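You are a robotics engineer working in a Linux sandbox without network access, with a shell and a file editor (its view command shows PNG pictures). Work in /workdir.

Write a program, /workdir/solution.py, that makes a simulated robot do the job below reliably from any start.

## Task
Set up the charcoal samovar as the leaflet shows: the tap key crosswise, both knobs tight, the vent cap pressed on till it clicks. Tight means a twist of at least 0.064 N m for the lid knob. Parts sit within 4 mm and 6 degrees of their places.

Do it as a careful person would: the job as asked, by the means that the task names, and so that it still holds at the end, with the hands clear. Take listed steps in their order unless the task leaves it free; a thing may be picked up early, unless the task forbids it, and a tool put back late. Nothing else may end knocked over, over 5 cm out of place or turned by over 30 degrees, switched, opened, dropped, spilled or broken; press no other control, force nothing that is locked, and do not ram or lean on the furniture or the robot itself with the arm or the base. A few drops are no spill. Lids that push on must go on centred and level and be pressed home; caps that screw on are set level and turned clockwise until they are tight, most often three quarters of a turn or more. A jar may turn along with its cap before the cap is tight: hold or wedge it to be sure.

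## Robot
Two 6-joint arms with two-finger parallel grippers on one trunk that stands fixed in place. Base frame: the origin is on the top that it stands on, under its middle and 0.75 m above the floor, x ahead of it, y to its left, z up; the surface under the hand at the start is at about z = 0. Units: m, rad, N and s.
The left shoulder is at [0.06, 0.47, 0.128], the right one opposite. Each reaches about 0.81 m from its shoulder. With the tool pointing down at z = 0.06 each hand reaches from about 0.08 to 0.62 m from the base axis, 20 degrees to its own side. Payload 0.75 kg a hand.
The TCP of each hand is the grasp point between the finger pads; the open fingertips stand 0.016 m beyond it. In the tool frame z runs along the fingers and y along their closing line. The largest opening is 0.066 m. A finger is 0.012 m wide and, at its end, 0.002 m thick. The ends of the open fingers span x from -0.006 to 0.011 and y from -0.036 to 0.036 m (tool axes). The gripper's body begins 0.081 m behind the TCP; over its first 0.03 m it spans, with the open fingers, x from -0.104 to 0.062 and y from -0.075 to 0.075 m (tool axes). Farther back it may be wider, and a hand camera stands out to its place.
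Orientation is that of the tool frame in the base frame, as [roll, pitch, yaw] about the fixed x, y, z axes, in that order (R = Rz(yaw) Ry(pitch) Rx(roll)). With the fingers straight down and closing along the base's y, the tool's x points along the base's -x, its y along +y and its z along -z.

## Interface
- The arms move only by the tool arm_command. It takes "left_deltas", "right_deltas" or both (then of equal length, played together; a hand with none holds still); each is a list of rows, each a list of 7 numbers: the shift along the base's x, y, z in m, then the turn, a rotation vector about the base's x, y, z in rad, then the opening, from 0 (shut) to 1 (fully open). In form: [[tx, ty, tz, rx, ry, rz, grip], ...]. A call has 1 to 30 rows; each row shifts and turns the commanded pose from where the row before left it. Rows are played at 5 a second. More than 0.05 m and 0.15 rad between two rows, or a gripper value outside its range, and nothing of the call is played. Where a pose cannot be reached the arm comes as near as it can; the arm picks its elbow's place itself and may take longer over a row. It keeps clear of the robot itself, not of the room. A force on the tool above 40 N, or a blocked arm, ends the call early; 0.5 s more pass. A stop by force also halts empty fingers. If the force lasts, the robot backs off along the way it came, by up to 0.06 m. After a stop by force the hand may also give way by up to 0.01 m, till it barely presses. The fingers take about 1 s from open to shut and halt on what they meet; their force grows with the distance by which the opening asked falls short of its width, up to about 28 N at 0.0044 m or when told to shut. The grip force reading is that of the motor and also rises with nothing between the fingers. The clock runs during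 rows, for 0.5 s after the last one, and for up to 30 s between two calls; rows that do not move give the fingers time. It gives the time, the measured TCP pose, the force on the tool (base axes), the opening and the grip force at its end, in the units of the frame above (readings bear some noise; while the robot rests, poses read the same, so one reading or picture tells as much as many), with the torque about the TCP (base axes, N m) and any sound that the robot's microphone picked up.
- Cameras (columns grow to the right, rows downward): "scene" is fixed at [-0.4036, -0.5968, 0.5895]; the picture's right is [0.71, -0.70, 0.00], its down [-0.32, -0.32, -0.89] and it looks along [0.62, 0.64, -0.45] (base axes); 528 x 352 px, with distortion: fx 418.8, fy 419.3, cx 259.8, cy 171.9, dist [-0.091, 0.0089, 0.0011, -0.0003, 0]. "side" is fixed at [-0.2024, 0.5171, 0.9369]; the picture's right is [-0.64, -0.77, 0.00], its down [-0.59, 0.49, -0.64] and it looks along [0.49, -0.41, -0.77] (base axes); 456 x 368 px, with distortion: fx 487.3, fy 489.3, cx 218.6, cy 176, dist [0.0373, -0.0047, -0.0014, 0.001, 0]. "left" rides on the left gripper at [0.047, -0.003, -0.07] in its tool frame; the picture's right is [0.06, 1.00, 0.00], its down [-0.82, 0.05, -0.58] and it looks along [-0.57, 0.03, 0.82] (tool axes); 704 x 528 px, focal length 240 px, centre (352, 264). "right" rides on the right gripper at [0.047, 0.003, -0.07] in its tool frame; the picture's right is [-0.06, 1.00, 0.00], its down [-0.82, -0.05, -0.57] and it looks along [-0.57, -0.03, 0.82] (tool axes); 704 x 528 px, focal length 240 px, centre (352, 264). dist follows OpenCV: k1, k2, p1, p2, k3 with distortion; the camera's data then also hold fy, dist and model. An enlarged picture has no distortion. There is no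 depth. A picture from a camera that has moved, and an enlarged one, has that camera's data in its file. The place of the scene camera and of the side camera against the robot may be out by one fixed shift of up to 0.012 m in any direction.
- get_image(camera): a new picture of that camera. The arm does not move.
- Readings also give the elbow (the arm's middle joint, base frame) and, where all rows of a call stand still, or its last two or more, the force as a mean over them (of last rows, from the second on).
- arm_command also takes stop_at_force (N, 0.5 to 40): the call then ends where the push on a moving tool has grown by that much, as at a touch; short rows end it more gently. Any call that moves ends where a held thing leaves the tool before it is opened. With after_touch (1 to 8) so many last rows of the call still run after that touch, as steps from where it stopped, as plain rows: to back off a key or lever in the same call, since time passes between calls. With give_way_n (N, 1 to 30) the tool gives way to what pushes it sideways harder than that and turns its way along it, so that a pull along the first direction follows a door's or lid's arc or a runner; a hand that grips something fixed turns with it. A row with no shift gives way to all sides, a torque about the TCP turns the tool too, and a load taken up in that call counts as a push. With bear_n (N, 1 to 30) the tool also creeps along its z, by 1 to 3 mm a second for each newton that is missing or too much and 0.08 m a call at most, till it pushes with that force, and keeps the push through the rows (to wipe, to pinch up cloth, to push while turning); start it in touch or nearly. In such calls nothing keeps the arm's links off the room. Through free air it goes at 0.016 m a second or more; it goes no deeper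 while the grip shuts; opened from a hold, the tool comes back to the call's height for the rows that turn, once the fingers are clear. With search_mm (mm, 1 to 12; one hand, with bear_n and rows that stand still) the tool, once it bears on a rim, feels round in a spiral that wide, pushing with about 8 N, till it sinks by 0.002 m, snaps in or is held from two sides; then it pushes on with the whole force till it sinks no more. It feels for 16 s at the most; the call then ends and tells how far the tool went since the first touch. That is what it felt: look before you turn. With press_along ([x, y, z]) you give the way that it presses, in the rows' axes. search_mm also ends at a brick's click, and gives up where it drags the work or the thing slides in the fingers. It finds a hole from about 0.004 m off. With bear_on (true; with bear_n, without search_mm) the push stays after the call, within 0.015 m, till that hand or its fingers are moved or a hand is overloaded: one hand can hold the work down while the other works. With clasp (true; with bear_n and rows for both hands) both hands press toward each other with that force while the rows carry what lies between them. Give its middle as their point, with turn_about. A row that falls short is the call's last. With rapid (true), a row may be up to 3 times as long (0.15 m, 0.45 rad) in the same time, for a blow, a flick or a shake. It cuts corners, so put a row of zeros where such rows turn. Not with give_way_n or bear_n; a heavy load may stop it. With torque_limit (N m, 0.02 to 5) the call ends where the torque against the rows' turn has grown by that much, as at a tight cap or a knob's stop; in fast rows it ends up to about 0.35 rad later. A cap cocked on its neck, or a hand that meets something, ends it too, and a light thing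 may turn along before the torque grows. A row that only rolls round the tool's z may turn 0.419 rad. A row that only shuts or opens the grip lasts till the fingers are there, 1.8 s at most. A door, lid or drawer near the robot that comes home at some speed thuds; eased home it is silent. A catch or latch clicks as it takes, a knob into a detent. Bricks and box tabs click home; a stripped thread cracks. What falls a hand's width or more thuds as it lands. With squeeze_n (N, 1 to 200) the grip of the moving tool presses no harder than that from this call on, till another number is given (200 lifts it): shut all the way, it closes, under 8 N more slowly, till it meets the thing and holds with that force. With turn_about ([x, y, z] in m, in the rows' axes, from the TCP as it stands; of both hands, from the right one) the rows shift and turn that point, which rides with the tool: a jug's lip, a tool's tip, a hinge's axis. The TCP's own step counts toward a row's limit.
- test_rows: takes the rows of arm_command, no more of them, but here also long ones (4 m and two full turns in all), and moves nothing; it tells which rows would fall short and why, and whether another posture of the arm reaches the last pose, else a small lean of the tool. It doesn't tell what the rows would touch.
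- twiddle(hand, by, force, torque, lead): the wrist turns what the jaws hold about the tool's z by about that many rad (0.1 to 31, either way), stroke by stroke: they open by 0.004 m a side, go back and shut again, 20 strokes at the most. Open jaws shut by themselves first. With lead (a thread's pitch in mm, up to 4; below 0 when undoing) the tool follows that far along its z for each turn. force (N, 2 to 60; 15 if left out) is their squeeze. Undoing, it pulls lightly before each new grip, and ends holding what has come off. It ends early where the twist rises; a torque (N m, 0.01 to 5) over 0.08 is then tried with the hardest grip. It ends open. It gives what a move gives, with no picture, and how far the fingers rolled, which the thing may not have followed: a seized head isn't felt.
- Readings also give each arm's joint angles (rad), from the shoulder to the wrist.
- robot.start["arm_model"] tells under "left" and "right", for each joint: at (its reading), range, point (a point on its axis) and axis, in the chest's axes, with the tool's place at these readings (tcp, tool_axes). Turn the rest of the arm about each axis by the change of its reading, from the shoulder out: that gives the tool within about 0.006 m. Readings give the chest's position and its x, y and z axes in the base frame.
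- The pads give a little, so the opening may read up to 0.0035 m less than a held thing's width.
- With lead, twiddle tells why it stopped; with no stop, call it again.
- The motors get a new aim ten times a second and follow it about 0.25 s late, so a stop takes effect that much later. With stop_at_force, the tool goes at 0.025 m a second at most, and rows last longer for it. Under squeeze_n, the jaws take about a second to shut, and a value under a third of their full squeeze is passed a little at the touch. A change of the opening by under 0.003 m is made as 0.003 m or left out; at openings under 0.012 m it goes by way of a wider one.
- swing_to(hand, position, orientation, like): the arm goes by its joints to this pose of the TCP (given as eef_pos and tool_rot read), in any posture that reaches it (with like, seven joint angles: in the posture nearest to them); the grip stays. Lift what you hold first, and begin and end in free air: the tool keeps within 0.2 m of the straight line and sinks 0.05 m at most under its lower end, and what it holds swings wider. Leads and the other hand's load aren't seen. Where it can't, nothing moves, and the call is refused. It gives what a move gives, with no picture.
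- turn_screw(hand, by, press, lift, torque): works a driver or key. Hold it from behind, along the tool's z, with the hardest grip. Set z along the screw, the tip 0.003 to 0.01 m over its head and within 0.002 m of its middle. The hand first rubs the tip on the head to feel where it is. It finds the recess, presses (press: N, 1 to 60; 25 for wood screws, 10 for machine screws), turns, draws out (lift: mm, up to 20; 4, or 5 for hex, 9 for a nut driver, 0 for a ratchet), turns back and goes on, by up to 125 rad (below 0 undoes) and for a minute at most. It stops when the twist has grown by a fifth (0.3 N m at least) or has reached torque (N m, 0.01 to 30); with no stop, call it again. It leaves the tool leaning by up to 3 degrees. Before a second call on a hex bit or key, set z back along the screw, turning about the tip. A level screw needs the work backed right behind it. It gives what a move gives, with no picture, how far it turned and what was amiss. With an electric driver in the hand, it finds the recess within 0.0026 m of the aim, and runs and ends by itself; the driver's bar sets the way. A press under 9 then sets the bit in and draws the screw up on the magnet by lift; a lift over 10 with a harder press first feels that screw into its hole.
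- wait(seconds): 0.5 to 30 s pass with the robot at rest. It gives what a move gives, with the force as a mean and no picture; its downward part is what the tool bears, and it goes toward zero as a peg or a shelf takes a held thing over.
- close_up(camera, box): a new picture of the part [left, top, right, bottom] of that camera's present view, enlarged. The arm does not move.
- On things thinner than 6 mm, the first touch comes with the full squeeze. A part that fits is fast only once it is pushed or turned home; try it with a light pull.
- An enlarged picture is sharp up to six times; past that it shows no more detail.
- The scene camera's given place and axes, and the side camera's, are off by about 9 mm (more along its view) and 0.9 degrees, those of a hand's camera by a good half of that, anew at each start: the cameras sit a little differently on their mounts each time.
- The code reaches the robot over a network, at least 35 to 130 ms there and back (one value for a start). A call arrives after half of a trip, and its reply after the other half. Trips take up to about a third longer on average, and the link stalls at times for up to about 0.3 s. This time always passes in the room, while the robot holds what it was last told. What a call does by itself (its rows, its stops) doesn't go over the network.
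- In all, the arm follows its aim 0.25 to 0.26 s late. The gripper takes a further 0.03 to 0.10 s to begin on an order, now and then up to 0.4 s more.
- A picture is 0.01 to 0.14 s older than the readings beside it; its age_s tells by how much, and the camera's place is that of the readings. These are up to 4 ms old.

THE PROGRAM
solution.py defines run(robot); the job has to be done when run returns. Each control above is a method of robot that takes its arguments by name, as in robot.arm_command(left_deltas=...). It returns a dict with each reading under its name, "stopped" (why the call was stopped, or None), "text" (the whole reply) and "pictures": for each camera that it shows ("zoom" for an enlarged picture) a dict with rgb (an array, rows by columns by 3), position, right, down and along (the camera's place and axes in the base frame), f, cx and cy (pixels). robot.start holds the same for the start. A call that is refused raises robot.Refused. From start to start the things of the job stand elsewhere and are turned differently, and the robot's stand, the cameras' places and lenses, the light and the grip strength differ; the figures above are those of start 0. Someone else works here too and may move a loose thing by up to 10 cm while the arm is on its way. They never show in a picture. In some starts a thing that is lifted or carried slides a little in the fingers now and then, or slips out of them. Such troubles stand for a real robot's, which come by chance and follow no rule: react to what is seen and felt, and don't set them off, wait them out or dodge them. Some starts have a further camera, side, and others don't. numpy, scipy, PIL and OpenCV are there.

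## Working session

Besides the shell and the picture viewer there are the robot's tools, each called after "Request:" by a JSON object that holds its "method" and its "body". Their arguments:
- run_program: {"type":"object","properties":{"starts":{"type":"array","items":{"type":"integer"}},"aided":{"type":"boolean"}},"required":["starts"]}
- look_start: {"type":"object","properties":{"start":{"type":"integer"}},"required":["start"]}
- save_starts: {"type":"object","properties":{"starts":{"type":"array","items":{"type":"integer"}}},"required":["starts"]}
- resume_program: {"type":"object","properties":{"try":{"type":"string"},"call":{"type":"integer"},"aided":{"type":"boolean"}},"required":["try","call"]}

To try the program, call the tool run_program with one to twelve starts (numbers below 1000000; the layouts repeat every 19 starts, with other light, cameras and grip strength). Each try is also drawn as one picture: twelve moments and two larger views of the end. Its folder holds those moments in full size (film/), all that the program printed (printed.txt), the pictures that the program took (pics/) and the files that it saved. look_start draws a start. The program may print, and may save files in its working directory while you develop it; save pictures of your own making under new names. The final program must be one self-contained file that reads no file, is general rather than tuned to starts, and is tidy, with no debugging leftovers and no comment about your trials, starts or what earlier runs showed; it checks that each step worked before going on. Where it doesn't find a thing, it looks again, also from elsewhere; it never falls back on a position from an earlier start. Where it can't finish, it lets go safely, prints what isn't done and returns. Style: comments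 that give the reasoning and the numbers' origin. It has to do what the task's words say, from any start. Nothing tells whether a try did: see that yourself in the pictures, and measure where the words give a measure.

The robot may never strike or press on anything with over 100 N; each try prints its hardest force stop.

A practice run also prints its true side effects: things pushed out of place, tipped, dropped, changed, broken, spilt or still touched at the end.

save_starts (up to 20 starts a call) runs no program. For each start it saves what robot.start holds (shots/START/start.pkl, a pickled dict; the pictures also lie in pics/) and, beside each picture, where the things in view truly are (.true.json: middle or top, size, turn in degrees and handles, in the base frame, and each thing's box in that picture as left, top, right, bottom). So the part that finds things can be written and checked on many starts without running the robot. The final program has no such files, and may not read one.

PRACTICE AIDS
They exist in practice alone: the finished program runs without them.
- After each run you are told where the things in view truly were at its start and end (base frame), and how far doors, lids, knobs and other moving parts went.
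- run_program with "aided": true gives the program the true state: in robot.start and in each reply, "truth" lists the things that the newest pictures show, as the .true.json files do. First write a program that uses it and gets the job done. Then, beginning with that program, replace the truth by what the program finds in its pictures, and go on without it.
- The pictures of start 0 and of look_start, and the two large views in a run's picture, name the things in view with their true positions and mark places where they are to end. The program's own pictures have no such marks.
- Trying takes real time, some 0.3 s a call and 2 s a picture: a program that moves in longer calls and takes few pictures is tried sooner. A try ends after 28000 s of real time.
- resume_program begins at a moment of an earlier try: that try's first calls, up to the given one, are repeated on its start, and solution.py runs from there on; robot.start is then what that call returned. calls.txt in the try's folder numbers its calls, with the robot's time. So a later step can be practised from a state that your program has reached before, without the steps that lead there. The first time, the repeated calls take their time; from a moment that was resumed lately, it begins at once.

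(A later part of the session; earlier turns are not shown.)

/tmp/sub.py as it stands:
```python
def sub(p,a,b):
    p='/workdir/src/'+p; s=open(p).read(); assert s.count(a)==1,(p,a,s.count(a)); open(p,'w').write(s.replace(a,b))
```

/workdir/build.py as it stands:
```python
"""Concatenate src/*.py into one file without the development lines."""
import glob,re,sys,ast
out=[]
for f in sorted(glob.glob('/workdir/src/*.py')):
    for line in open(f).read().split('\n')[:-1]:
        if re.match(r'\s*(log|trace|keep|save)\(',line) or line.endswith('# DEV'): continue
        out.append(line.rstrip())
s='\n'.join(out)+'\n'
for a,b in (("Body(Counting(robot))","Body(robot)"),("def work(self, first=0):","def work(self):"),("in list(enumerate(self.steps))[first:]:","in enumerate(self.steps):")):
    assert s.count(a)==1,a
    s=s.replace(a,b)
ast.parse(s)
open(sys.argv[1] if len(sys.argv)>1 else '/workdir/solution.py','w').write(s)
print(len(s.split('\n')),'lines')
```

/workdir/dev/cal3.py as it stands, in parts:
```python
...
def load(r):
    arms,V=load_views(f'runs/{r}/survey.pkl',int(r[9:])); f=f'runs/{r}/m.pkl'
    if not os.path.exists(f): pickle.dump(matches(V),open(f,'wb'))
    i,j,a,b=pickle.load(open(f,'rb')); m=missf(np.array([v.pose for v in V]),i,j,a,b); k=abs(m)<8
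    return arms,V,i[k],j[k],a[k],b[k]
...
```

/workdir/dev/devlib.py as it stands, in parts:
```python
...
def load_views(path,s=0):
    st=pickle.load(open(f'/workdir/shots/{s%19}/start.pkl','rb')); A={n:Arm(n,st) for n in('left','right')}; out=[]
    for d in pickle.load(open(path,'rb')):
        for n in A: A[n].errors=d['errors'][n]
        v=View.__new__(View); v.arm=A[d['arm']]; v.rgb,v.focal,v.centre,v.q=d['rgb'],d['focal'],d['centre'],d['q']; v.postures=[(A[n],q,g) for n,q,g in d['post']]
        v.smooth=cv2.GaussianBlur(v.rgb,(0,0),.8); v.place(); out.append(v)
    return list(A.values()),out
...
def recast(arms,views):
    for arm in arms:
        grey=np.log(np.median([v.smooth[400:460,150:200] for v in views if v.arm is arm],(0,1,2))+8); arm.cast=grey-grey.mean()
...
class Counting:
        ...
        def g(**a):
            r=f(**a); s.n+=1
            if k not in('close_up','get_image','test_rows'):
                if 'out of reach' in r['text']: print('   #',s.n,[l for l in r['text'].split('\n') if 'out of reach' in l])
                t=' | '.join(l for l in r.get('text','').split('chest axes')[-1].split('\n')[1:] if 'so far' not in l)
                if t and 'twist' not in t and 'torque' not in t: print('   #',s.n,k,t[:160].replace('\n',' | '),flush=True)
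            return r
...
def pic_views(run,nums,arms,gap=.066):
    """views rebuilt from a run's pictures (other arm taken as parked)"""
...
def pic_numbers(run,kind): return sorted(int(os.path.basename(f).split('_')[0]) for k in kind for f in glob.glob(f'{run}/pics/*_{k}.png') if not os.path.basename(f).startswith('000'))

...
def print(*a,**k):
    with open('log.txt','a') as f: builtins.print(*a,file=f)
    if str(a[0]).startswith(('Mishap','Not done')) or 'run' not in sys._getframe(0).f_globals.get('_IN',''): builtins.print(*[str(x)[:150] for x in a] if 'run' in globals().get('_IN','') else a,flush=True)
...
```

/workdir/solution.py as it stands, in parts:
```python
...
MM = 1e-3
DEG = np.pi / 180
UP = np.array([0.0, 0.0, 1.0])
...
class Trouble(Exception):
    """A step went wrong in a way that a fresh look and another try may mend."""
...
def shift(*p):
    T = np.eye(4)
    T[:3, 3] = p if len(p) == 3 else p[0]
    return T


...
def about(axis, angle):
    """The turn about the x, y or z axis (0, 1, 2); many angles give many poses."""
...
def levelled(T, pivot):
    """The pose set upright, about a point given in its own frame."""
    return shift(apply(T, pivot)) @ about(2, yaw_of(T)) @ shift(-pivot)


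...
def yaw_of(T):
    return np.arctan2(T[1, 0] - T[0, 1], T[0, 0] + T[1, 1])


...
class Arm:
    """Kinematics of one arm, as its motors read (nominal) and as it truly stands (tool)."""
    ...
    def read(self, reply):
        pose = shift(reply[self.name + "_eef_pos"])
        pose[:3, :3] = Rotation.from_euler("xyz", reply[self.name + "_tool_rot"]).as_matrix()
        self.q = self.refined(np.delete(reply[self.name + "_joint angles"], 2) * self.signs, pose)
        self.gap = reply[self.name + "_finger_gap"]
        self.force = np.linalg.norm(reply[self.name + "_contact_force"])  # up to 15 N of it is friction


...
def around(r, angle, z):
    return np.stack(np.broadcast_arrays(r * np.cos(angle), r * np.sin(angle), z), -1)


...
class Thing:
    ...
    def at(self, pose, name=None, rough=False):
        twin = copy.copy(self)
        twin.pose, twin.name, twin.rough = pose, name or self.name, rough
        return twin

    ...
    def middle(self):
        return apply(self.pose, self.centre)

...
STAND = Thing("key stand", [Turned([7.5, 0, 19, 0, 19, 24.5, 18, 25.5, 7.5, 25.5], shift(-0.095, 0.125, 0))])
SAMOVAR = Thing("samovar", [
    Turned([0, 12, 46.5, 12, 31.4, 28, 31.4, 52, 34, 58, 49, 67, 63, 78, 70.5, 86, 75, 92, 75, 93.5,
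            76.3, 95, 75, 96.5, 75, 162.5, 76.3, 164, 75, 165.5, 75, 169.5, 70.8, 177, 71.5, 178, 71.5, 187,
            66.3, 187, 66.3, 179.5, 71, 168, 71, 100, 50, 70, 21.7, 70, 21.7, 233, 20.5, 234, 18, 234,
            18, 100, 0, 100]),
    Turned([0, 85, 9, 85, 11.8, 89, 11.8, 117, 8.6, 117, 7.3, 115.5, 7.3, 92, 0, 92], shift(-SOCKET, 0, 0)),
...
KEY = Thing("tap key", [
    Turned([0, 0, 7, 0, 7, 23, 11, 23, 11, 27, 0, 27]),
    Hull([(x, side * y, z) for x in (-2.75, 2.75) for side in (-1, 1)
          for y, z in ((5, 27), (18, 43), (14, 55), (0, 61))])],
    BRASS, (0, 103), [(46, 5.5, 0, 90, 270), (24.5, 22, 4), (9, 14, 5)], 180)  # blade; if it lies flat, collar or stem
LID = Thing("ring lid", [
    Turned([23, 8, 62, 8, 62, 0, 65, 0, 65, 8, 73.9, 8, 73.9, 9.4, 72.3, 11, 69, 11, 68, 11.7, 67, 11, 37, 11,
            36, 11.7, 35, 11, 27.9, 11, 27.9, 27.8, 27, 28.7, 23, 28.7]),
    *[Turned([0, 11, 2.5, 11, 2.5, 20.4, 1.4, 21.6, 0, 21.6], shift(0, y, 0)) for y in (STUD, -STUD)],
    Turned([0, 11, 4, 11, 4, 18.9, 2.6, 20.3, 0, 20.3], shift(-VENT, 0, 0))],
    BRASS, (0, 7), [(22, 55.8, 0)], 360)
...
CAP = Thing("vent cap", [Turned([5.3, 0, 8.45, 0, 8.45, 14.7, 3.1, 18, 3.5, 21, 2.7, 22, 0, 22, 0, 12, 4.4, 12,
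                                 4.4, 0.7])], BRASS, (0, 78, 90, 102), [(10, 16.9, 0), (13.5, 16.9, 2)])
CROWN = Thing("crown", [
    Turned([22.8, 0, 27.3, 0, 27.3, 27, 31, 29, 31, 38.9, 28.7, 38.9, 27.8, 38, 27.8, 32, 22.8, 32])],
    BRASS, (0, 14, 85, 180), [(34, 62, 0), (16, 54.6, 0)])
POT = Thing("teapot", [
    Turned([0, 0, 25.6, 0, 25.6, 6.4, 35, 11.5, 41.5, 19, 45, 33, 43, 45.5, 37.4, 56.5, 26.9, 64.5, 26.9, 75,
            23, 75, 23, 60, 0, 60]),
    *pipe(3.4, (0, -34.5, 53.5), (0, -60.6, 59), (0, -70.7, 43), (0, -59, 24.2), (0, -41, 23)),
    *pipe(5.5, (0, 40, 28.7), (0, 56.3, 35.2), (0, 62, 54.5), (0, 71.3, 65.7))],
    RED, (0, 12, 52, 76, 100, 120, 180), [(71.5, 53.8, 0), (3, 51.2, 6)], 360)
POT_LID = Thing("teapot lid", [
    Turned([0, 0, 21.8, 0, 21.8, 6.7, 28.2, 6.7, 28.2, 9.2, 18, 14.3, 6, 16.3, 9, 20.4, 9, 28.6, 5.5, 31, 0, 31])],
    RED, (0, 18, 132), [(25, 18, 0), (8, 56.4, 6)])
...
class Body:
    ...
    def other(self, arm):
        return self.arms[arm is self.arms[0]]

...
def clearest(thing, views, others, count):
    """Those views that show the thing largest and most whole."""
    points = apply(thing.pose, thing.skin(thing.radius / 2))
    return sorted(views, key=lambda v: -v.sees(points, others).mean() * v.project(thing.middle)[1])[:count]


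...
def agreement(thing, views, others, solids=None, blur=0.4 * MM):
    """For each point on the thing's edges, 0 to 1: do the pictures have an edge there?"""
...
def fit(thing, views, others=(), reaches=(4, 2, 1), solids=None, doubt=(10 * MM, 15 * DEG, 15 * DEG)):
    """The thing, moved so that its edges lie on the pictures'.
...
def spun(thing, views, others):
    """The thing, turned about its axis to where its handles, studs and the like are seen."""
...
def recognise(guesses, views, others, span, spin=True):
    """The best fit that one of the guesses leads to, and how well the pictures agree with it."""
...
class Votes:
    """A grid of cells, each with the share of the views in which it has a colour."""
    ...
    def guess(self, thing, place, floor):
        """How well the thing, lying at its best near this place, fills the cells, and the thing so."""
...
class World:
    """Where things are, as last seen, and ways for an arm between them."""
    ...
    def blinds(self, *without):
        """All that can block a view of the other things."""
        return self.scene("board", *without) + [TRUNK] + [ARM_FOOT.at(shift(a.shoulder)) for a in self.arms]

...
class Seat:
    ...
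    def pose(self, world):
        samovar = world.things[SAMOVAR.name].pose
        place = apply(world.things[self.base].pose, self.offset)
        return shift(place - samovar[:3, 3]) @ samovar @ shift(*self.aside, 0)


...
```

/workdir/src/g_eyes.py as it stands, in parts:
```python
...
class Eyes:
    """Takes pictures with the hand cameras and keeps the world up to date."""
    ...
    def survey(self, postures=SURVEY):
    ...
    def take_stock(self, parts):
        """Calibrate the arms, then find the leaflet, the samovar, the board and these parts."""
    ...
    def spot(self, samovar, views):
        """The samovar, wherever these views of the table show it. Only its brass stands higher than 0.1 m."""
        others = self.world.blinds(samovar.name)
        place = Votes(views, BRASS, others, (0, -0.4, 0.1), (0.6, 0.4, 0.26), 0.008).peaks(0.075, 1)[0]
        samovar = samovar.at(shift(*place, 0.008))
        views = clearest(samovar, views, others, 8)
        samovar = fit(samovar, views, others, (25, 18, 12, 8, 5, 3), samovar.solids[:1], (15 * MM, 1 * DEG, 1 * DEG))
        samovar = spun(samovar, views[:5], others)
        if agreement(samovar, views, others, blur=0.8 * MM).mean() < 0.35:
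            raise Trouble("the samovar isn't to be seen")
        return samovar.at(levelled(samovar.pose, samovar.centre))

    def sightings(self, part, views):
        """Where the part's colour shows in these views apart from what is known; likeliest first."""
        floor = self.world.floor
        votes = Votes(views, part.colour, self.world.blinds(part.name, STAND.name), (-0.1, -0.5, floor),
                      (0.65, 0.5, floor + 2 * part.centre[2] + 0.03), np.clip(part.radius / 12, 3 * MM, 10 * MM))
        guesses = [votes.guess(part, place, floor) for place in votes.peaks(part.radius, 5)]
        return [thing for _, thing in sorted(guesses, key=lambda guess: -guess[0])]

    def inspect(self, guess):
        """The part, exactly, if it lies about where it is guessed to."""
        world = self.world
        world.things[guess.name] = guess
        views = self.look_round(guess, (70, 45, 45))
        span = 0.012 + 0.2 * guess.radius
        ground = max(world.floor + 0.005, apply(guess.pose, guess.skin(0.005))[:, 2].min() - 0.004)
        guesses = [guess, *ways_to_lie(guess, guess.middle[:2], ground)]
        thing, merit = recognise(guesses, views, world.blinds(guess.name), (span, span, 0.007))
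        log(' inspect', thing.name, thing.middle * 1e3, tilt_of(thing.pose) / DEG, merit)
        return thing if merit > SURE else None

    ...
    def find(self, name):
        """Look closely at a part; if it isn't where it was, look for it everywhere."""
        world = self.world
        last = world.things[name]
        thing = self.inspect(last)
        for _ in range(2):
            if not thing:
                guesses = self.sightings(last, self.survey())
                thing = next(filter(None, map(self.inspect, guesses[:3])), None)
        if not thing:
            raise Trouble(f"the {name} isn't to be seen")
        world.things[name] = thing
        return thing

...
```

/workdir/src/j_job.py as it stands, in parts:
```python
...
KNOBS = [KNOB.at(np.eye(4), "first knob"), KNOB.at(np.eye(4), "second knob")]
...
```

```bash
cd /workdir; cp /tmp/src_bak11/i_hands.py /tmp/src_bak11/j_job.py src/; python3 - <<'E'
import sys; sys.path.insert(0,'/tmp')
from sub import sub
s=open('/workdir/src/g_eyes.py').read()
a=s.index("        samovar = samovar.at(shift(*place, 0.008))"); b=s.index("    def sightings")
print(s[a:b])
sub('g_eyes.py',s[a:b],'''        # Dim or glaring brass puts the peak off the middle. The fit reaches 25 mm, so it is also begun round about.
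        for step in [0 * UP, *around(0.035, np.arange(6) * np.pi / 3, 0), *around(0.07, np.arange(12) * np.pi / 6, 0)]:
            seen = samovar.at(shift(step + [*place, 0.008]))
            some = clearest(seen, views, others, 8)
            seen = fit(seen, some, others, (25, 18, 12, 8, 5, 3), seen.solids[:1], (15 * MM, 1 * DEG, 1 * DEG))
            seen = spun(seen, some[:5], others)
            if agreement(seen, some, others, blur=0.8 * MM).mean() >= 0.35:
                return seen.at(levelled(seen.pose, seen.centre))
        raise Trouble("the samovar isn't to be seen")

''')
sub('j_job.py',"# a click can go unheard, but it takes the cap 1 mm lower than it stood","# a click can go unheard, but it mostly takes the cap 1 mm lower than it stood")
E
python3 build.py; python3 /tmp/lint.py solution.py; diff /tmp/sol_v5.py solution.py
cat > /tmp/stock.py <<'E'
import sys; sys.path.insert(0,'/workdir/dev')
from devlib import *
import devlib
devlib.log=lambda *a:None; devlib.keep=lambda *a:None
s=int(sys.argv[1]); first=int(sys.argv[2]); R=f'/workdir/runs/059_start{s}'
st=pickle.load(open(f'/workdir/shots/{s%19}/start.pkl','rb')); arms=[Arm(n,st) for n in('left','right')]
views=pic_views(R,pic_numbers(R,('left','right'))[first:first+28],arms)
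w=World(arms); e=Eyes(type('B',(),dict(arms=arms)),w); e.survey=lambda *a:views; e.park=lambda a:None; e.find=lambda n:None
t=time.time(); e.take_stock([LID,CROWN,POT,POT_LID,KEY,*KNOBS,CAP]); S=w.things['samovar']
import builtins
builtins.print(s,first,f'{time.time()-t:.0f}s samovar',(S.pose[:3,3]*1e3).round(),round(yaw_of(S.pose)/DEG),{n:tuple(int(x) for x in t.middle[:2]*1e3) for n,t in w.things.items() if t.grips})
E
cd /tmp/scr; for a in "528 0" "528 28" "524 0" "527 0"; do (OMP_NUM_THREADS=1 timeout 100 python3 /tmp/stock.py $a 2>&1 | tail -1) & done; wait
```

```text
        samovar = samovar.at(shift(*place, 0.008))
        views = clearest(samovar, views, others, 8)
        samovar = fit(samovar, views, others, (25, 18, 12, 8, 5, 3), samovar.solids[:1], (15 * MM, 1 * DEG, 1 * DEG))
        samovar = spun(samovar, views[:5], others)
        if agreement(samovar, views, others, blur=0.8 * MM).mean() < 0.35:
            raise Trouble("the samovar isn't to be seen")
        return samovar.at(levelled(samovar.pose, samovar.centre))


2194 lines
unused in search {'score'}
unused in edges {'eye'}
unused in __init__ {'sums'}
undefined set()
long []
1361,1367c1361,1369
<         samovar = samovar.at(shift(*place, 0.008))
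<         views = clearest(samovar, views, others, 8)
<         samovar = fit(samovar, views, others, (25, 18, 12, 8, 5, 3), samovar.solids[:1], (15 * MM, 1 * DEG, 1 * DEG))
<         samovar = spun(samovar, views[:5], others)
<         if agreement(samovar, views, others, blur=0.8 * MM).mean() < 0.35:
<             raise Trouble("the samovar isn't to be seen")
<         return samovar.at(levelled(samovar.pose, samovar.centre))
---
>         # Dim or glaring brass puts the peak off the middle. The fit reaches 25 mm, so it is also begun round about.
>         for step in [0 * UP, *around(0.035, np.arange(6) * np.pi / 3, 0), *around(0.07, np.arange(12) * np.pi / 6, 0)]:
>             seen = samovar.at(shift(step + [*place, 0.008]))
>             some = clearest(seen, views, others, 8)
>             seen = fit(seen, some, others, (25, 18, 12, 8, 5, 3), seen.solids[:1], (15 * MM, 1 * DEG, 1 * DEG))
>             seen = spun(seen, some[:5], others)
>             if agreement(seen, some, others, blur=0.8 * MM).mean() >= 0.35:
>                 return seen.at(levelled(seen.pose, seen.centre))
>         raise Trouble("the samovar isn't to be seen")
2140c2142
<         if not self.body.clicked:  # a click can go unheard, but it takes the cap 1 mm lower than it stood
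---
>         if not self.body.clicked:  # a click can go unheard, but it mostly takes the cap 1 mm lower than it stood
527 0 53s samovar [361.  79.  10.] 0 {'ring lid': (388, 297), 'crown': (250, 329), 'teapot': (370, -188), 'teapot lid': (251, -226), 'tap key': (191, 238), 'first knob': (170, 87), 'second knob': (212, -71), 'vent cap': (254, -112)}
524 0 55s samovar [356.  26.   6.] 0 {'ring lid': (382, 247), 'crown': (208, 344), 'teapot': (449, -241), 'teapot lid': (185, -275), 'tap key': (235, 190), 'first knob': (59, -169), 'second knob': (269, -134), 'vent cap': (221, -109)}
528 28 59s samovar [309.  23.   7.] -1 {'ring lid': (301, 322), 'crown': (125, 250), 'teapot': (390, -188), 'teapot lid': (193, -239), 'tap key': (231, -132), 'first knob': (190, -134), 'second knob': (62, -37), 'vent cap': (179, 157)}
528 0 61s samovar [309.  23.   7.] 0 {'ring lid': (301, 322), 'crown': (125, 250), 'teapot': (390, -188), 'teapot lid': (193, -239), 'tap key': (223, -128), 'first knob': (62, -37), 'second knob': (190, -134), 'vent cap': (182, 160)}
```

```bash
cd /workdir; python3 - <<'E'
import sys; sys.path.insert(0,'/tmp')
from sub import sub
sub('g_eyes.py','''    def sightings(self, part, views):
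        """Where the part's colour shows in these views apart from what is known; likeliest first."""
        floor = self.world.floor
        votes = Votes(views, part.colour, self.world.blinds(part.name, STAND.name), (-0.1, -0.5, floor),
''','''    def sightings(self, part, views, bold=False):
        """Where the part's colour shows in these views apart from what is known; likeliest first.

        If bold, also where other parts are merely guessed to be: two may have been taken for each other.
        """
        floor = self.world.floor
        others = [thing for thing in self.world.blinds(part.name, STAND.name) if not (bold and thing.rough)]
        votes = Votes(views, part.colour, others, (-0.1, -0.5, floor),
''')
sub('g_eyes.py','''        thing, merit = recognise(guesses, views, world.blinds(guess.name), (span, span, 0.007))
''','''        others = [thing for thing in world.blinds(guess.name)  # a rival guess for this spot hides nothing
                  if not (thing.rough and np.linalg.norm(thing.middle - guess.middle) < 0.025)]
        thing, merit = recognise(guesses, views, others, (span, span, 0.007))
''')
sub('g_eyes.py','''        for _ in range(2):
            if not thing:
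                guesses = self.sightings(last, self.survey())
                thing = next(filter(None, map(self.inspect, guesses[:3])), None)
''','''        for bold in (False, True):
            if not thing:
                guesses = self.sightings(last, self.survey(), bold)
                thing = next(filter(None, map(self.inspect, guesses[:5 if bold else 3])), None)
''')
E
python3 build.py; python3 /tmp/lint.py solution.py; cp solution.py /tmp/sol_v7.py; rm -rf /tmp/src_bak13; cp -r src /tmp/src_bak13
cat > /tmp/bold.py <<'E'
import sys; sys.path.insert(0,'/workdir/dev')
from devlib import *
import devlib,builtins
devlib.log=lambda *a:None; devlib.keep=lambda *a:None
arms,views=load_views('/tmp/scr/v528.pkl',528); recast(arms,views)
w=World(arms); w.floor=-.001; e=Eyes(type('B',(),dict(arms=arms)),w)
w.things={'samovar':SAMOVAR.at(shift(.309,.023,.007)),'ring lid':LID.at(shift(.296,.316,.007)),'crown':CROWN.at(shift(.127,.257,.007)),'tap key':KEY.at(shift(.223,-.128,.007),rough=True),'vent cap':CAP.at(shift(.182,.16,.007),rough=True)}
if sys.argv[1]=='inspect':
    e.look_round=lambda t,r:clearest(t,views,[],3)
    builtins.print('inspect runs:',e.inspect(CAP.at(shift(.236,-.111,.007),rough=True)) is not None)
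else:
    bold=sys.argv[1]=='bold'; builtins.print('bold',bold,[tuple(int(x) for x in g.middle[:2]*1e3) for g in e.sightings(w.things['vent cap'],views,bold)],'true (236,-111)')
E
cd /tmp/scr; for a in plain bold inspect; do (OMP_NUM_THREADS=1 timeout 40 python3 /tmp/bold.py $a 2>&1 | tail -2) & done; wait; cd /workdir; python3 -c "import solution"
```

```text
2200 lines
unused in search {'score'}
unused in edges {'eye'}
unused in __init__ {'sums'}
undefined set()
long []
inspect runs: True
bold False [(233, -109), (182, 160), (530, 304), (467, 256), (518, 289)] true (236,-111)
bold True [(233, -112), (182, 160), (530, 304), (467, 256), (518, 289)] true (236,-111)
```

Request:
{"method": "run_program", "body": {"starts": [530,531,532,533,534,535,536,537,538,539], "aided": false}}

```text
start 530: the program ran to its end; ended at 3102 s after 1774 calls; force stops 0; side effects: none; picture: runs/060_start530/film.png
truly, at the start (base frame, m): tap key middle [0.262, 0.224, 0.039], turned -169.0 degrees; ring lid middle [0.392, 0.387, 0.022], turned -83.0 degrees; samovar crown middle [0.219, 0.326, 0.028], turned 45.0 degrees; small teapot middle [0.321, -0.209, 0.046], turned -176.0 degrees; small teapot lid middle [0.186, -0.195, 0.024], turned -128.0 degrees; lid knob middle [0.279, -0.064, 0.021], turned -63.0 degrees; lid knob middle [0.294, -0.114, 0.021], turned 41.0 degrees; steam vent cap middle [0.158, 0.04, 0.011], turned 157.0 degrees; charcoal samovar middle [0.319, 0.075, 0.125], turned -90.0 degrees; tea board middle [0.325, 0.075, 0.017], turned -90.0 degrees; charcoal samovar leaflet middle [0.593, 0.372, 0.133], turned -91.0 degrees
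truly, at the end (base frame, m): tap key middle [0.241, 0.077, 0.131], turned -90.0 degrees; ring lid middle [0.363, 0.077, 0.202], turned -90.0 degrees; samovar crown middle [0.361, 0.076, 0.236], turned -27.0 degrees; small teapot middle [0.361, 0.074, 0.286], turned -90.0 degrees; small teapot lid middle [0.361, 0.076, 0.332], turned -141.0 degrees; lid knob middle [0.362, 0.131, 0.214], turned 46.0 degrees; lid knob middle [0.363, 0.023, 0.214], turned -57.0 degrees; steam vent cap middle [0.311, 0.077, 0.209], turned 175.0 degrees; charcoal samovar leaflet middle [0.593, 0.372, 0.133], turned -91.0 degrees; charcoal samovar middle [0.32, 0.077, 0.125], turned -90.0 degrees
Done: find the parts
Done: put the tap key in crosswise
Done: put the ring lid on
Done: screw the first knob tight
Done: set the ring lid straight
Done: screw the second knob tight
Done: set the ring lid straight again
Done: press the vent cap on
Done: see that the ring lid is still straight
Done: put the crown on
Done: put the teapot on
Done: put the teapot's lid on
Done: see that the tap key is still crosswise

start 531: the program ran to its end; ended at 2555 s after 1458 calls; force stops 0; side effects: none; picture: runs/060_start531/film.png
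truly, at the start (base frame, m): tap key middle [0.227, 0.155, 0.039], turned 102.0 degrees; ring lid middle [0.336, 0.266, 0.023], turned 94.0 degrees; samovar crown middle [0.173, 0.247, 0.028], turned -149.0 degrees; small teapot middle [0.421, -0.287, 0.046], turned 151.0 degrees; small teapot lid middle [0.137, -0.332, 0.024], turned -163.0 degrees; lid knob middle [0.214, -0.193, 0.021], turned 0.0 degrees; lid knob middle [0.124, -0.083, 0.02], turned 62.0 degrees; steam vent cap middle [0.153, -0.198, 0.016], turned -77.0 degrees; charcoal samovar middle [0.269, -0.025, 0.125], turned -90.0 degrees; tea board middle [0.275, -0.025, 0.017], turned -90.0 degrees; charcoal samovar leaflet middle [0.539, 0.263, 0.133], turned -90.0 degrees
truly, at the end (base frame, m): tap key middle [0.191, -0.025, 0.131], turned 89.0 degrees; ring lid middle [0.31, -0.024, 0.202], turned -89.0 degrees; samovar crown middle [0.31, -0.026, 0.236], turned 137.0 degrees; small teapot middle [0.309, -0.026, 0.286], turned -89.0 degrees; small teapot lid middle [0.309, -0.025, 0.332], turned 32.0 degrees; lid knob middle [0.31, -0.078, 0.214], turned -98.0 degrees; lid knob middle [0.309, 0.03, 0.214], turned 138.0 degrees; steam vent cap middle [0.258, -0.025, 0.21], turned -155.0 degrees; charcoal samovar leaflet middle [0.539, 0.263, 0.133], turned -90.0 degrees; scrap tray middle [0.035, 0.645, 0.014], turned -90.0 degrees
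Done: find the parts
Done: put the tap key in crosswise
Done: put the ring lid on
Done: screw the first knob tight
Done: set the ring lid straight
Done: screw the second knob tight
Done: set the ring lid straight again
Done: press the vent cap on
Done: see that the ring lid is still straight
Done: put the crown on
Done: put the teapot on
Done: put the teapot's lid on
Done: see that the tap key is still crosswise

start 532: the program ran to its end; ended at 2570 s after 1499 calls; force stops 0; side effects: none; picture: runs/060_start532/film.png
truly, at the start (base frame, m): tap key middle [0.225, 0.125, 0.039], turned -117.0 degrees; ring lid middle [0.335, 0.197, 0.023], turned -90.0 degrees; samovar crown middle [0.198, 0.25, 0.028], turned -17.0 degrees; small teapot middle [0.359, -0.255, 0.046], turned 51.0 degrees; small teapot lid middle [0.169, -0.298, 0.024], turned -36.0 degrees; lid knob middle [0.223, -0.223, 0.021], turned -19.0 degrees; lid knob middle [0.145, -0.211, 0.021], turned 110.0 degrees; steam vent cap middle [0.118, 0.107, 0.01], turned -134.0 degrees; charcoal samovar middle [0.269, -0.025, 0.125], turned -90.0 degrees; tea board middle [0.275, -0.025, 0.017], turned -90.0 degrees; charcoal samovar leaflet middle [0.539, 0.28, 0.133], turned -91.0 degrees
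truly, at the end (base frame, m): tap key middle [0.19, -0.024, 0.131], turned -91.0 degrees; ring lid middle [0.31, -0.024, 0.202], turned -91.0 degrees; samovar crown middle [0.31, -0.026, 0.236], turned 72.0 degrees; small teapot middle [0.31, -0.027, 0.286], turned -91.0 degrees; small teapot lid middle [0.31, -0.026, 0.332], turned -126.0 degrees; lid knob middle [0.309, -0.078, 0.214], turned -85.0 degrees; lid knob middle [0.311, 0.03, 0.214], turned 104.0 degrees; steam vent cap middle [0.258, -0.023, 0.209], turned -161.0 degrees; charcoal samovar leaflet middle [0.539, 0.28, 0.133], turned -91.0 degrees
Done: find the parts
Done: put the tap key in crosswise
Done: put the ring lid on
Done: screw the first knob tight
Done: set the ring lid straight
Done: screw the second knob tight
Done: set the ring lid straight again
Done: press the vent cap on
Done: see that the ring lid is still straight
Done: put the crown on
Done: put the teapot on
Done: put the teapot's lid on
Done: see that the tap key is still crosswise

start 533: the program ran to its end; ended at 3255 s after 1801 calls; force stops 0; side effects: none; picture: runs/060_start533/film.png
truly, at the start (base frame, m): tap key middle [0.13, 0.15, 0.041], turned -90.0 degrees; ring lid middle [0.262, 0.326, 0.023], turned -50.0 degrees; samovar crown middle [0.062, 0.267, 0.025], turned 47.0 degrees; small teapot middle [0.344, -0.222, 0.046], turned -64.0 degrees; small teapot lid middle [0.169, -0.279, 0.024], turned 37.0 degrees; lid knob middle [0.196, 0.171, 0.021], turned -1.0 degrees; lid knob middle [0.115, -0.13, 0.024], turned -90.0 degrees; steam vent cap middle [0.153, -0.124, 0.017], turned 50.0 degrees; charcoal samovar middle [0.219, 0.025, 0.125], turned -90.0 degrees; charcoal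 samovar leaflet middle [0.489, 0.311, 0.133], turned -90.0 degrees; tea board middle [0.225, 0.025, 0.017], turned -90.0 degrees
truly, at the end (base frame, m): tap key middle [0.141, 0.027, 0.131], turned -92.0 degrees; ring lid middle [0.262, 0.026, 0.202], turned -90.0 degrees; samovar crown middle [0.261, 0.025, 0.236], turned 123.0 degrees; small teapot middle [0.26, 0.024, 0.286], turned -90.0 degrees; small teapot lid middle [0.261, 0.023, 0.332], turned -39.0 degrees; lid knob middle [0.262, 0.08, 0.214], turned 96.0 degrees; lid knob middle [0.262, -0.028, 0.214], turned -159.0 degrees; steam vent cap middle [0.21, 0.026, 0.209], turned -152.0 degrees; charcoal samovar leaflet middle [0.489, 0.311, 0.133], turned -90.0 degrees
Done: find the parts
Done: put the tap key in crosswise
Mishap: the left arm was stopped: stopped in row 6 (left hand): the held thing left the tool; the commanded pose is now the measured one
Done: put the ring lid on
Done: screw the first knob tight
Done: set the ring lid straight
Done: screw the second knob tight
Done: set the ring lid straight again
Done: press the vent cap on
Done: see that the ring lid is still straight
Done: put the crown on
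Mishap: the right arm was stopped: stopped in row 5 (right hand): the held thing left the tool; the commanded pose is now the measured one
Mishap: the left arm was stopped: left hand would fall short: row 8, 9, 10, 11, 12, 13, 14, 17, 21 (row 8: the arm can't take that pose from this posture; short by 0.017 m and 0.017 rad; another posture of the arm reaches the last pose)
Mishap: the right arm was stopped: stopped in row 17 (right hand): the held thing left the tool; the commanded pose is now the measured one
Done: put the teapot on
Done: put the teapot's lid on
Done: see that the tap key is still crosswise

start 534: the program ran to its end; ended at 3052 s after 1812 calls; force stops 0; side effects: none; picture: runs/060_start534/film.png
truly, at the start (base frame, m): tap key middle [0.18, 0.2, 0.041], turned -90.0 degrees; ring lid middle [0.344, 0.338, 0.023], turned -96.0 degrees; samovar crown middle [0.19, 0.342, 0.028], turned -156.0 degrees; small teapot middle [0.383, -0.186, 0.046], turned 135.0 degrees; small teapot lid middle [0.147, -0.245, 0.021], turned -175.0 degrees; lid knob middle [0.0, -0.146, 0.013], turned 32.0 degrees; lid knob middle [0.165, -0.08, 0.024], turned -90.0 degrees; steam vent cap middle [0.24, -0.113, 0.017], turned 2.0 degrees; charcoal samovar middle [0.269, 0.075, 0.125], turned -90.0 degrees; charcoal samovar leaflet middle [0.542, 0.381, 0.133], turned -90.0 degrees; tea board middle [0.275, 0.075, 0.017], turned -90.0 degrees
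truly, at the end (base frame, m): tap key middle [0.192, 0.077, 0.131], turned -89.0 degrees; ring lid middle [0.313, 0.08, 0.202], turned -90.0 degrees; samovar crown middle [0.312, 0.079, 0.236], turned 100.0 degrees; small teapot middle [0.311, 0.078, 0.286], turned -89.0 degrees; small teapot lid middle [0.311, 0.078, 0.332], turned 50.0 degrees; lid knob middle [0.313, 0.026, 0.214], turned 134.0 degrees; lid knob middle [0.313, 0.134, 0.214], turned -118.0 degrees; steam vent cap middle [0.261, 0.08, 0.209], turned 172.0 degrees; charcoal samovar leaflet middle [0.542, 0.381, 0.133], turned -90.0 degrees; charcoal samovar middle [0.272, 0.078, 0.125], turned -89.0 degrees
Done: find the parts
Done: put the tap key in crosswise
Done: put the ring lid on
Done: screw the first knob tight
Done: set the ring lid straight
Done: screw the second knob tight
Done: set the ring lid straight again
Done: press the vent cap on
Done: see that the ring lid is still straight
Done: put the crown on
Mishap: the right arm can't reach there
Mishap: the right arm has no clear way
Done: put the teapot on
Done: put the teapot's lid on
Done: see that the tap key is still crosswise

start 535: the program ran to its end; ended at 3428 s after 2033 calls; force stops 0; side effects: none; picture: runs/060_start535/film.png
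truly, at the start (base frame, m): tap key middle [0.051, 0.15, 0.01], turned -100.0 degrees; ring lid middle [0.335, 0.197, 0.023], turned -90.0 degrees; samovar crown middle [0.154, 0.294, 0.026], turned -169.0 degrees; small teapot middle [0.369, -0.321, 0.046], turned 123.0 degrees; small teapot lid middle [0.214, -0.282, 0.024], turned -175.0 degrees; lid knob middle [0.134, -0.244, 0.02], turned -40.0 degrees; lid knob middle [0.201, -0.192, 0.021], turned 153.0 degrees; steam vent cap middle [0.225, -0.15, 0.019], turned -90.0 degrees; charcoal samovar middle [0.269, -0.025, 0.125], turned -90.0 degrees; tea board middle [0.275, -0.025, 0.017], turned -90.0 degrees; charcoal samovar leaflet middle [0.54, 0.275, 0.133], turned -90.0 degrees
truly, at the end (base frame, m): tap key middle [0.191, -0.024, 0.131], turned 88.0 degrees; ring lid middle [0.311, -0.024, 0.202], turned -89.0 degrees; samovar crown middle [0.31, -0.024, 0.236], turned 58.0 degrees; small teapot middle [0.311, -0.025, 0.286], turned -89.0 degrees; small teapot lid middle [0.31, -0.026, 0.332], turned -130.0 degrees; lid knob middle [0.312, -0.078, 0.214], turned -95.0 degrees; lid knob middle [0.31, 0.03, 0.214], turned 57.0 degrees; steam vent cap middle [0.259, -0.025, 0.21], turned -107.0 degrees; charcoal samovar leaflet middle [0.54, 0.275, 0.133], turned -90.0 degrees; scrap tray middle [0.035, 0.645, 0.014], turned -90.0 degrees
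Done: find the parts
Done: put the tap key in crosswise
Done: put the ring lid on
Done: screw the first knob tight
Done: set the ring lid straight
Done: screw the second knob tight
Done: set the ring lid straight again
Done: press the vent cap on
Done: see that the ring lid is still straight
Done: put the crown on
Done: put the teapot on
Done: put the teapot's lid on
Done: see that the tap key is still crosswise

start 536: the program ran to its end; ended at 2861 s after 1688 calls; force stops 0; side effects: none; picture: runs/060_start536/film.png
truly, at the start (base frame, m): tap key middle [0.235, 0.176, 0.039], turned 144.0 degrees; ring lid middle [0.369, 0.284, 0.023], turned 173.0 degrees; samovar crown middle [0.22, 0.27, 0.028], turned -40.0 degrees; small teapot middle [0.34, -0.208, 0.046], turned 6.0 degrees; small teapot lid middle [0.224, -0.348, 0.021], turned -38.0 degrees; lid knob middle [0.215, -0.12, 0.024], turned -90.0 degrees; lid knob middle [0.215, -0.18, 0.024], turned -90.0 degrees; steam vent cap middle [0.182, -0.24, 0.017], turned -147.0 degrees; charcoal samovar middle [0.319, -0.025, 0.125], turned -90.0 degrees; tea board middle [0.325, -0.025, 0.017], turned -90.0 degrees; charcoal samovar leaflet middle [0.594, 0.291, 0.133], turned -89.0 degrees
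truly, at the end (base frame, m): tap key middle [0.242, -0.026, 0.131], turned 91.0 degrees; ring lid middle [0.361, -0.023, 0.202], turned -87.0 degrees; samovar crown middle [0.361, -0.025, 0.236], turned -113.0 degrees; small teapot middle [0.36, -0.027, 0.286], turned -89.0 degrees; small teapot lid middle [0.361, -0.028, 0.332], turned 98.0 degrees; lid knob middle [0.358, 0.031, 0.214], turned -27.0 degrees; lid knob middle [0.364, -0.077, 0.214], turned -153.0 degrees; steam vent cap middle [0.309, -0.026, 0.209], turned 141.0 degrees; scrap tray middle [0.085, 0.645, 0.014], turned -90.0 degrees
Done: find the parts
Done: put the tap key in crosswise
Done: put the ring lid on
Done: screw the first knob tight
Done: set the ring lid straight
Done: screw the second knob tight
Done: set the ring lid straight again
Done: press the vent cap on
Done: see that the ring lid is still straight
Done: put the crown on
Done: put the teapot on
Done: put the teapot's lid on
Done: see that the tap key is still crosswise

start 537: the program ran to its end; ended at 2897 s after 1668 calls; force stops 0; side effects: none; picture: runs/060_start537/film.png
truly, at the start (base frame, m): tap key middle [0.23, 0.1, 0.041], turned -90.0 degrees; ring lid middle [0.385, 0.197, 0.023], turned -90.0 degrees; samovar crown middle [0.247, 0.253, 0.028], turned 134.0 degrees; small teapot middle [0.459, -0.309, 0.046], turned 124.0 degrees; small teapot lid middle [0.271, -0.252, 0.024], turned -46.0 degrees; lid knob middle [0.093, -0.189, 0.013], turned -136.0 degrees; lid knob middle [0.199, -0.188, 0.02], turned -32.0 degrees; steam vent cap middle [0.28, -0.18, 0.016], turned -48.0 degrees; charcoal samovar middle [0.319, -0.025, 0.125], turned -90.0 degrees; tea board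 middle [0.325, -0.025, 0.017], turned -90.0 degrees; charcoal samovar leaflet middle [0.59, 0.275, 0.133], turned -90.0 degrees
truly, at the end (base frame, m): tap key middle [0.242, -0.026, 0.131], turned -90.0 degrees; ring lid middle [0.361, -0.026, 0.202], turned -92.0 degrees; samovar crown middle [0.361, -0.026, 0.236], turned 71.0 degrees; small teapot middle [0.362, -0.027, 0.286], turned -91.0 degrees; small teapot lid middle [0.362, -0.027, 0.332], turned -136.0 degrees; lid knob middle [0.36, -0.08, 0.214], turned -5.0 degrees; lid knob middle [0.363, 0.028, 0.214], turned 172.0 degrees; steam vent cap middle [0.31, -0.025, 0.21], turned 154.0 degrees; scrap tray middle [0.085, 0.645, 0.014], turned -90.0 degrees
Done: find the parts
Done: put the tap key in crosswise
Done: put the ring lid on
Done: screw the first knob tight
Done: set the ring lid straight
Done: screw the second knob tight
Done: set the ring lid straight again
Done: press the vent cap on
Done: see that the ring lid is still straight
Done: put the crown on
Done: put the teapot on
Done: put the teapot's lid on
Done: see that the tap key is still crosswise

start 538: the program ran to its end; ended at 2500 s after 1450 calls; force stops 0; side effects: none; picture: runs/060_start538/film.png
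truly, at the start (base frame, m): tap key middle [0.18, 0.15, 0.041], turned -90.0 degrees; ring lid middle [0.335, 0.247, 0.023], turned -90.0 degrees; samovar crown middle [0.189, 0.298, 0.028], turned 27.0 degrees; small teapot middle [0.337, -0.28, 0.046], turned 177.0 degrees; small teapot lid middle [0.168, -0.196, 0.024], turned -161.0 degrees; lid knob middle [0.234, -0.132, 0.02], turned 94.0 degrees; lid knob middle [0.132, -0.13, 0.02], turned 85.0 degrees; steam vent cap middle [0.138, 0.186, 0.016], turned -132.0 degrees; charcoal samovar middle [0.269, 0.025, 0.125], turned -90.0 degrees; tea board middle [0.275, 0.025, 0.017], turned -90.0 degrees; charcoal samovar leaflet middle [0.537, 0.309, 0.133], turned -90.0 degrees
truly, at the end (base frame, m): tap key middle [0.192, 0.025, 0.131], turned -90.0 degrees; ring lid middle [0.312, 0.026, 0.202], turned -89.0 degrees; samovar crown middle [0.312, 0.025, 0.236], turned -63.0 degrees; small teapot middle [0.311, 0.024, 0.286], turned -91.0 degrees; small teapot lid middle [0.311, 0.025, 0.332], turned -162.0 degrees; lid knob middle [0.313, -0.028, 0.214], turned -94.0 degrees; lid knob middle [0.311, 0.08, 0.214], turned 86.0 degrees; steam vent cap middle [0.26, 0.025, 0.209], turned 169.0 degrees; charcoal samovar leaflet middle [0.537, 0.309, 0.133], turned -90.0 degrees
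Done: find the parts
Done: put the tap key in crosswise
Done: put the ring lid on
Done: screw the first knob tight
Done: set the ring lid straight
Done: screw the second knob tight
Done: set the ring lid straight again
Done: press the vent cap on
Done: see that the ring lid is still straight
Done: put the crown on
Done: put the teapot on
Done: put the teapot's lid on
Done: see that the tap key is still crosswise

start 539: the program ran to its end; ended at 2711 s after 1598 calls; force stops 0; side effects: none; picture: runs/060_start539/film.png
truly, at the start (base frame, m): tap key middle [0.223, 0.175, 0.039], turned -54.0 degrees; ring lid middle [0.343, 0.27, 0.023], turned -7.0 degrees; samovar crown middle [0.162, 0.318, 0.028], turned -153.0 degrees; small teapot middle [0.309, -0.235, 0.046], turned -114.0 degrees; small teapot lid middle [0.171, -0.225, 0.024], turned 8.0 degrees; lid knob middle [0.165, -0.07, 0.024], turned -90.0 degrees; lid knob middle [0.053, -0.151, 0.013], turned 5.0 degrees; steam vent cap middle [0.225, -0.1, 0.019], turned -90.0 degrees; charcoal samovar middle [0.269, 0.025, 0.125], turned -90.0 degrees; tea board middle [0.275, 0.025, 0.017], turned -90.0 degrees; charcoal samovar leaflet middle [0.539, 0.295, 0.133], turned -90.0 degrees
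truly, at the end (base frame, m): tap key middle [0.191, 0.025, 0.131], turned -90.0 degrees; ring lid middle [0.312, 0.025, 0.202], turned -90.0 degrees; samovar crown middle [0.31, 0.026, 0.236], turned 89.0 degrees; small teapot middle [0.31, 0.026, 0.286], turned -90.0 degrees; small teapot lid middle [0.31, 0.027, 0.332], turned -81.0 degrees; lid knob middle [0.312, 0.079, 0.214], turned -128.0 degrees; lid knob middle [0.312, -0.029, 0.214], turned -57.0 degrees; steam vent cap middle [0.26, 0.025, 0.21], turned -75.0 degrees; charcoal samovar leaflet middle [0.539, 0.295, 0.133], turned -90.0 degrees
Done: find the parts
Done: put the tap key in crosswise
Done: put the ring lid on
Done: screw the first knob tight
Done: set the ring lid straight
Done: screw the second knob tight
Done: set the ring lid straight again
Done: press the vent cap on
Done: see that the ring lid is still straight
Done: put the crown on
Done: put the teapot on
Done: put the teapot's lid on
Done: see that the tap key is still crosswise
```

```bash
cd /workdir; cmp solution.py runs/060_start539/solution.py && echo "solution.py is the file that ran"; python3 /tmp/lint.py solution.py; grep -niE "open\(|/workdir|truth|# DEV|\blog\(|start [0-9]" solution.py
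```

```text
solution.py is the file that ran
unused in search {'score'}
unused in edges {'eye'}
unused in __init__ {'sums'}
undefined set()
long []
736:        red, green, blue = np.moveaxis(np.log(self.smooth + np.float32(8)) - self.arm.cast, 2, 0)
742:            margin = np.minimum(0.19 - np.hypot(red - green, green - blue), 0.5 * (np.log(115) - green))
834:        grey = np.log(np.median([v.smooth[400:460, 150:200] for v in views if v.arm is arm], (0, 1, 2)) + 8)
```

View /workdir/runs/060_start533/film.png

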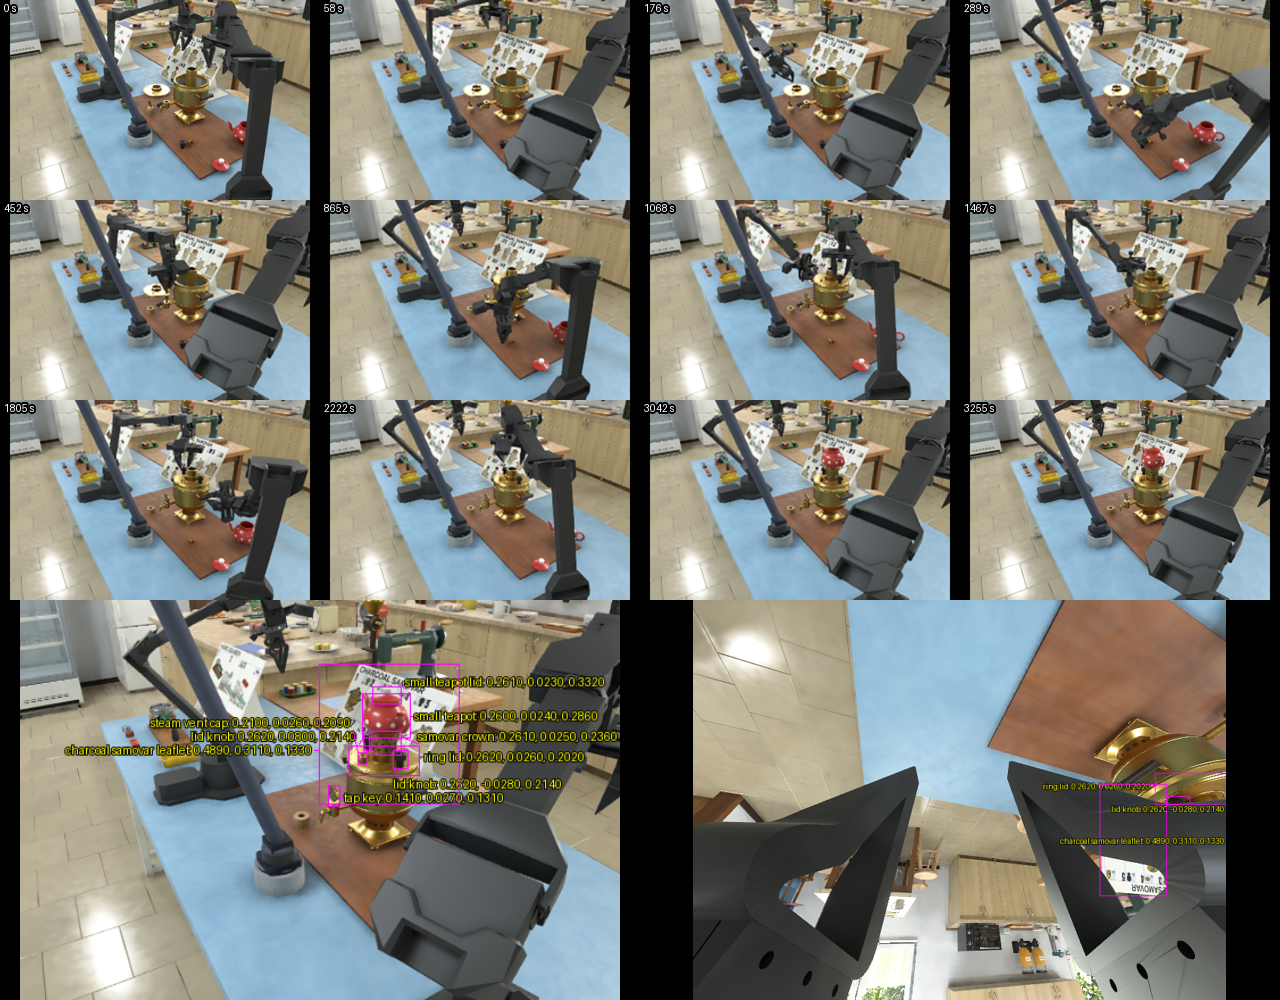

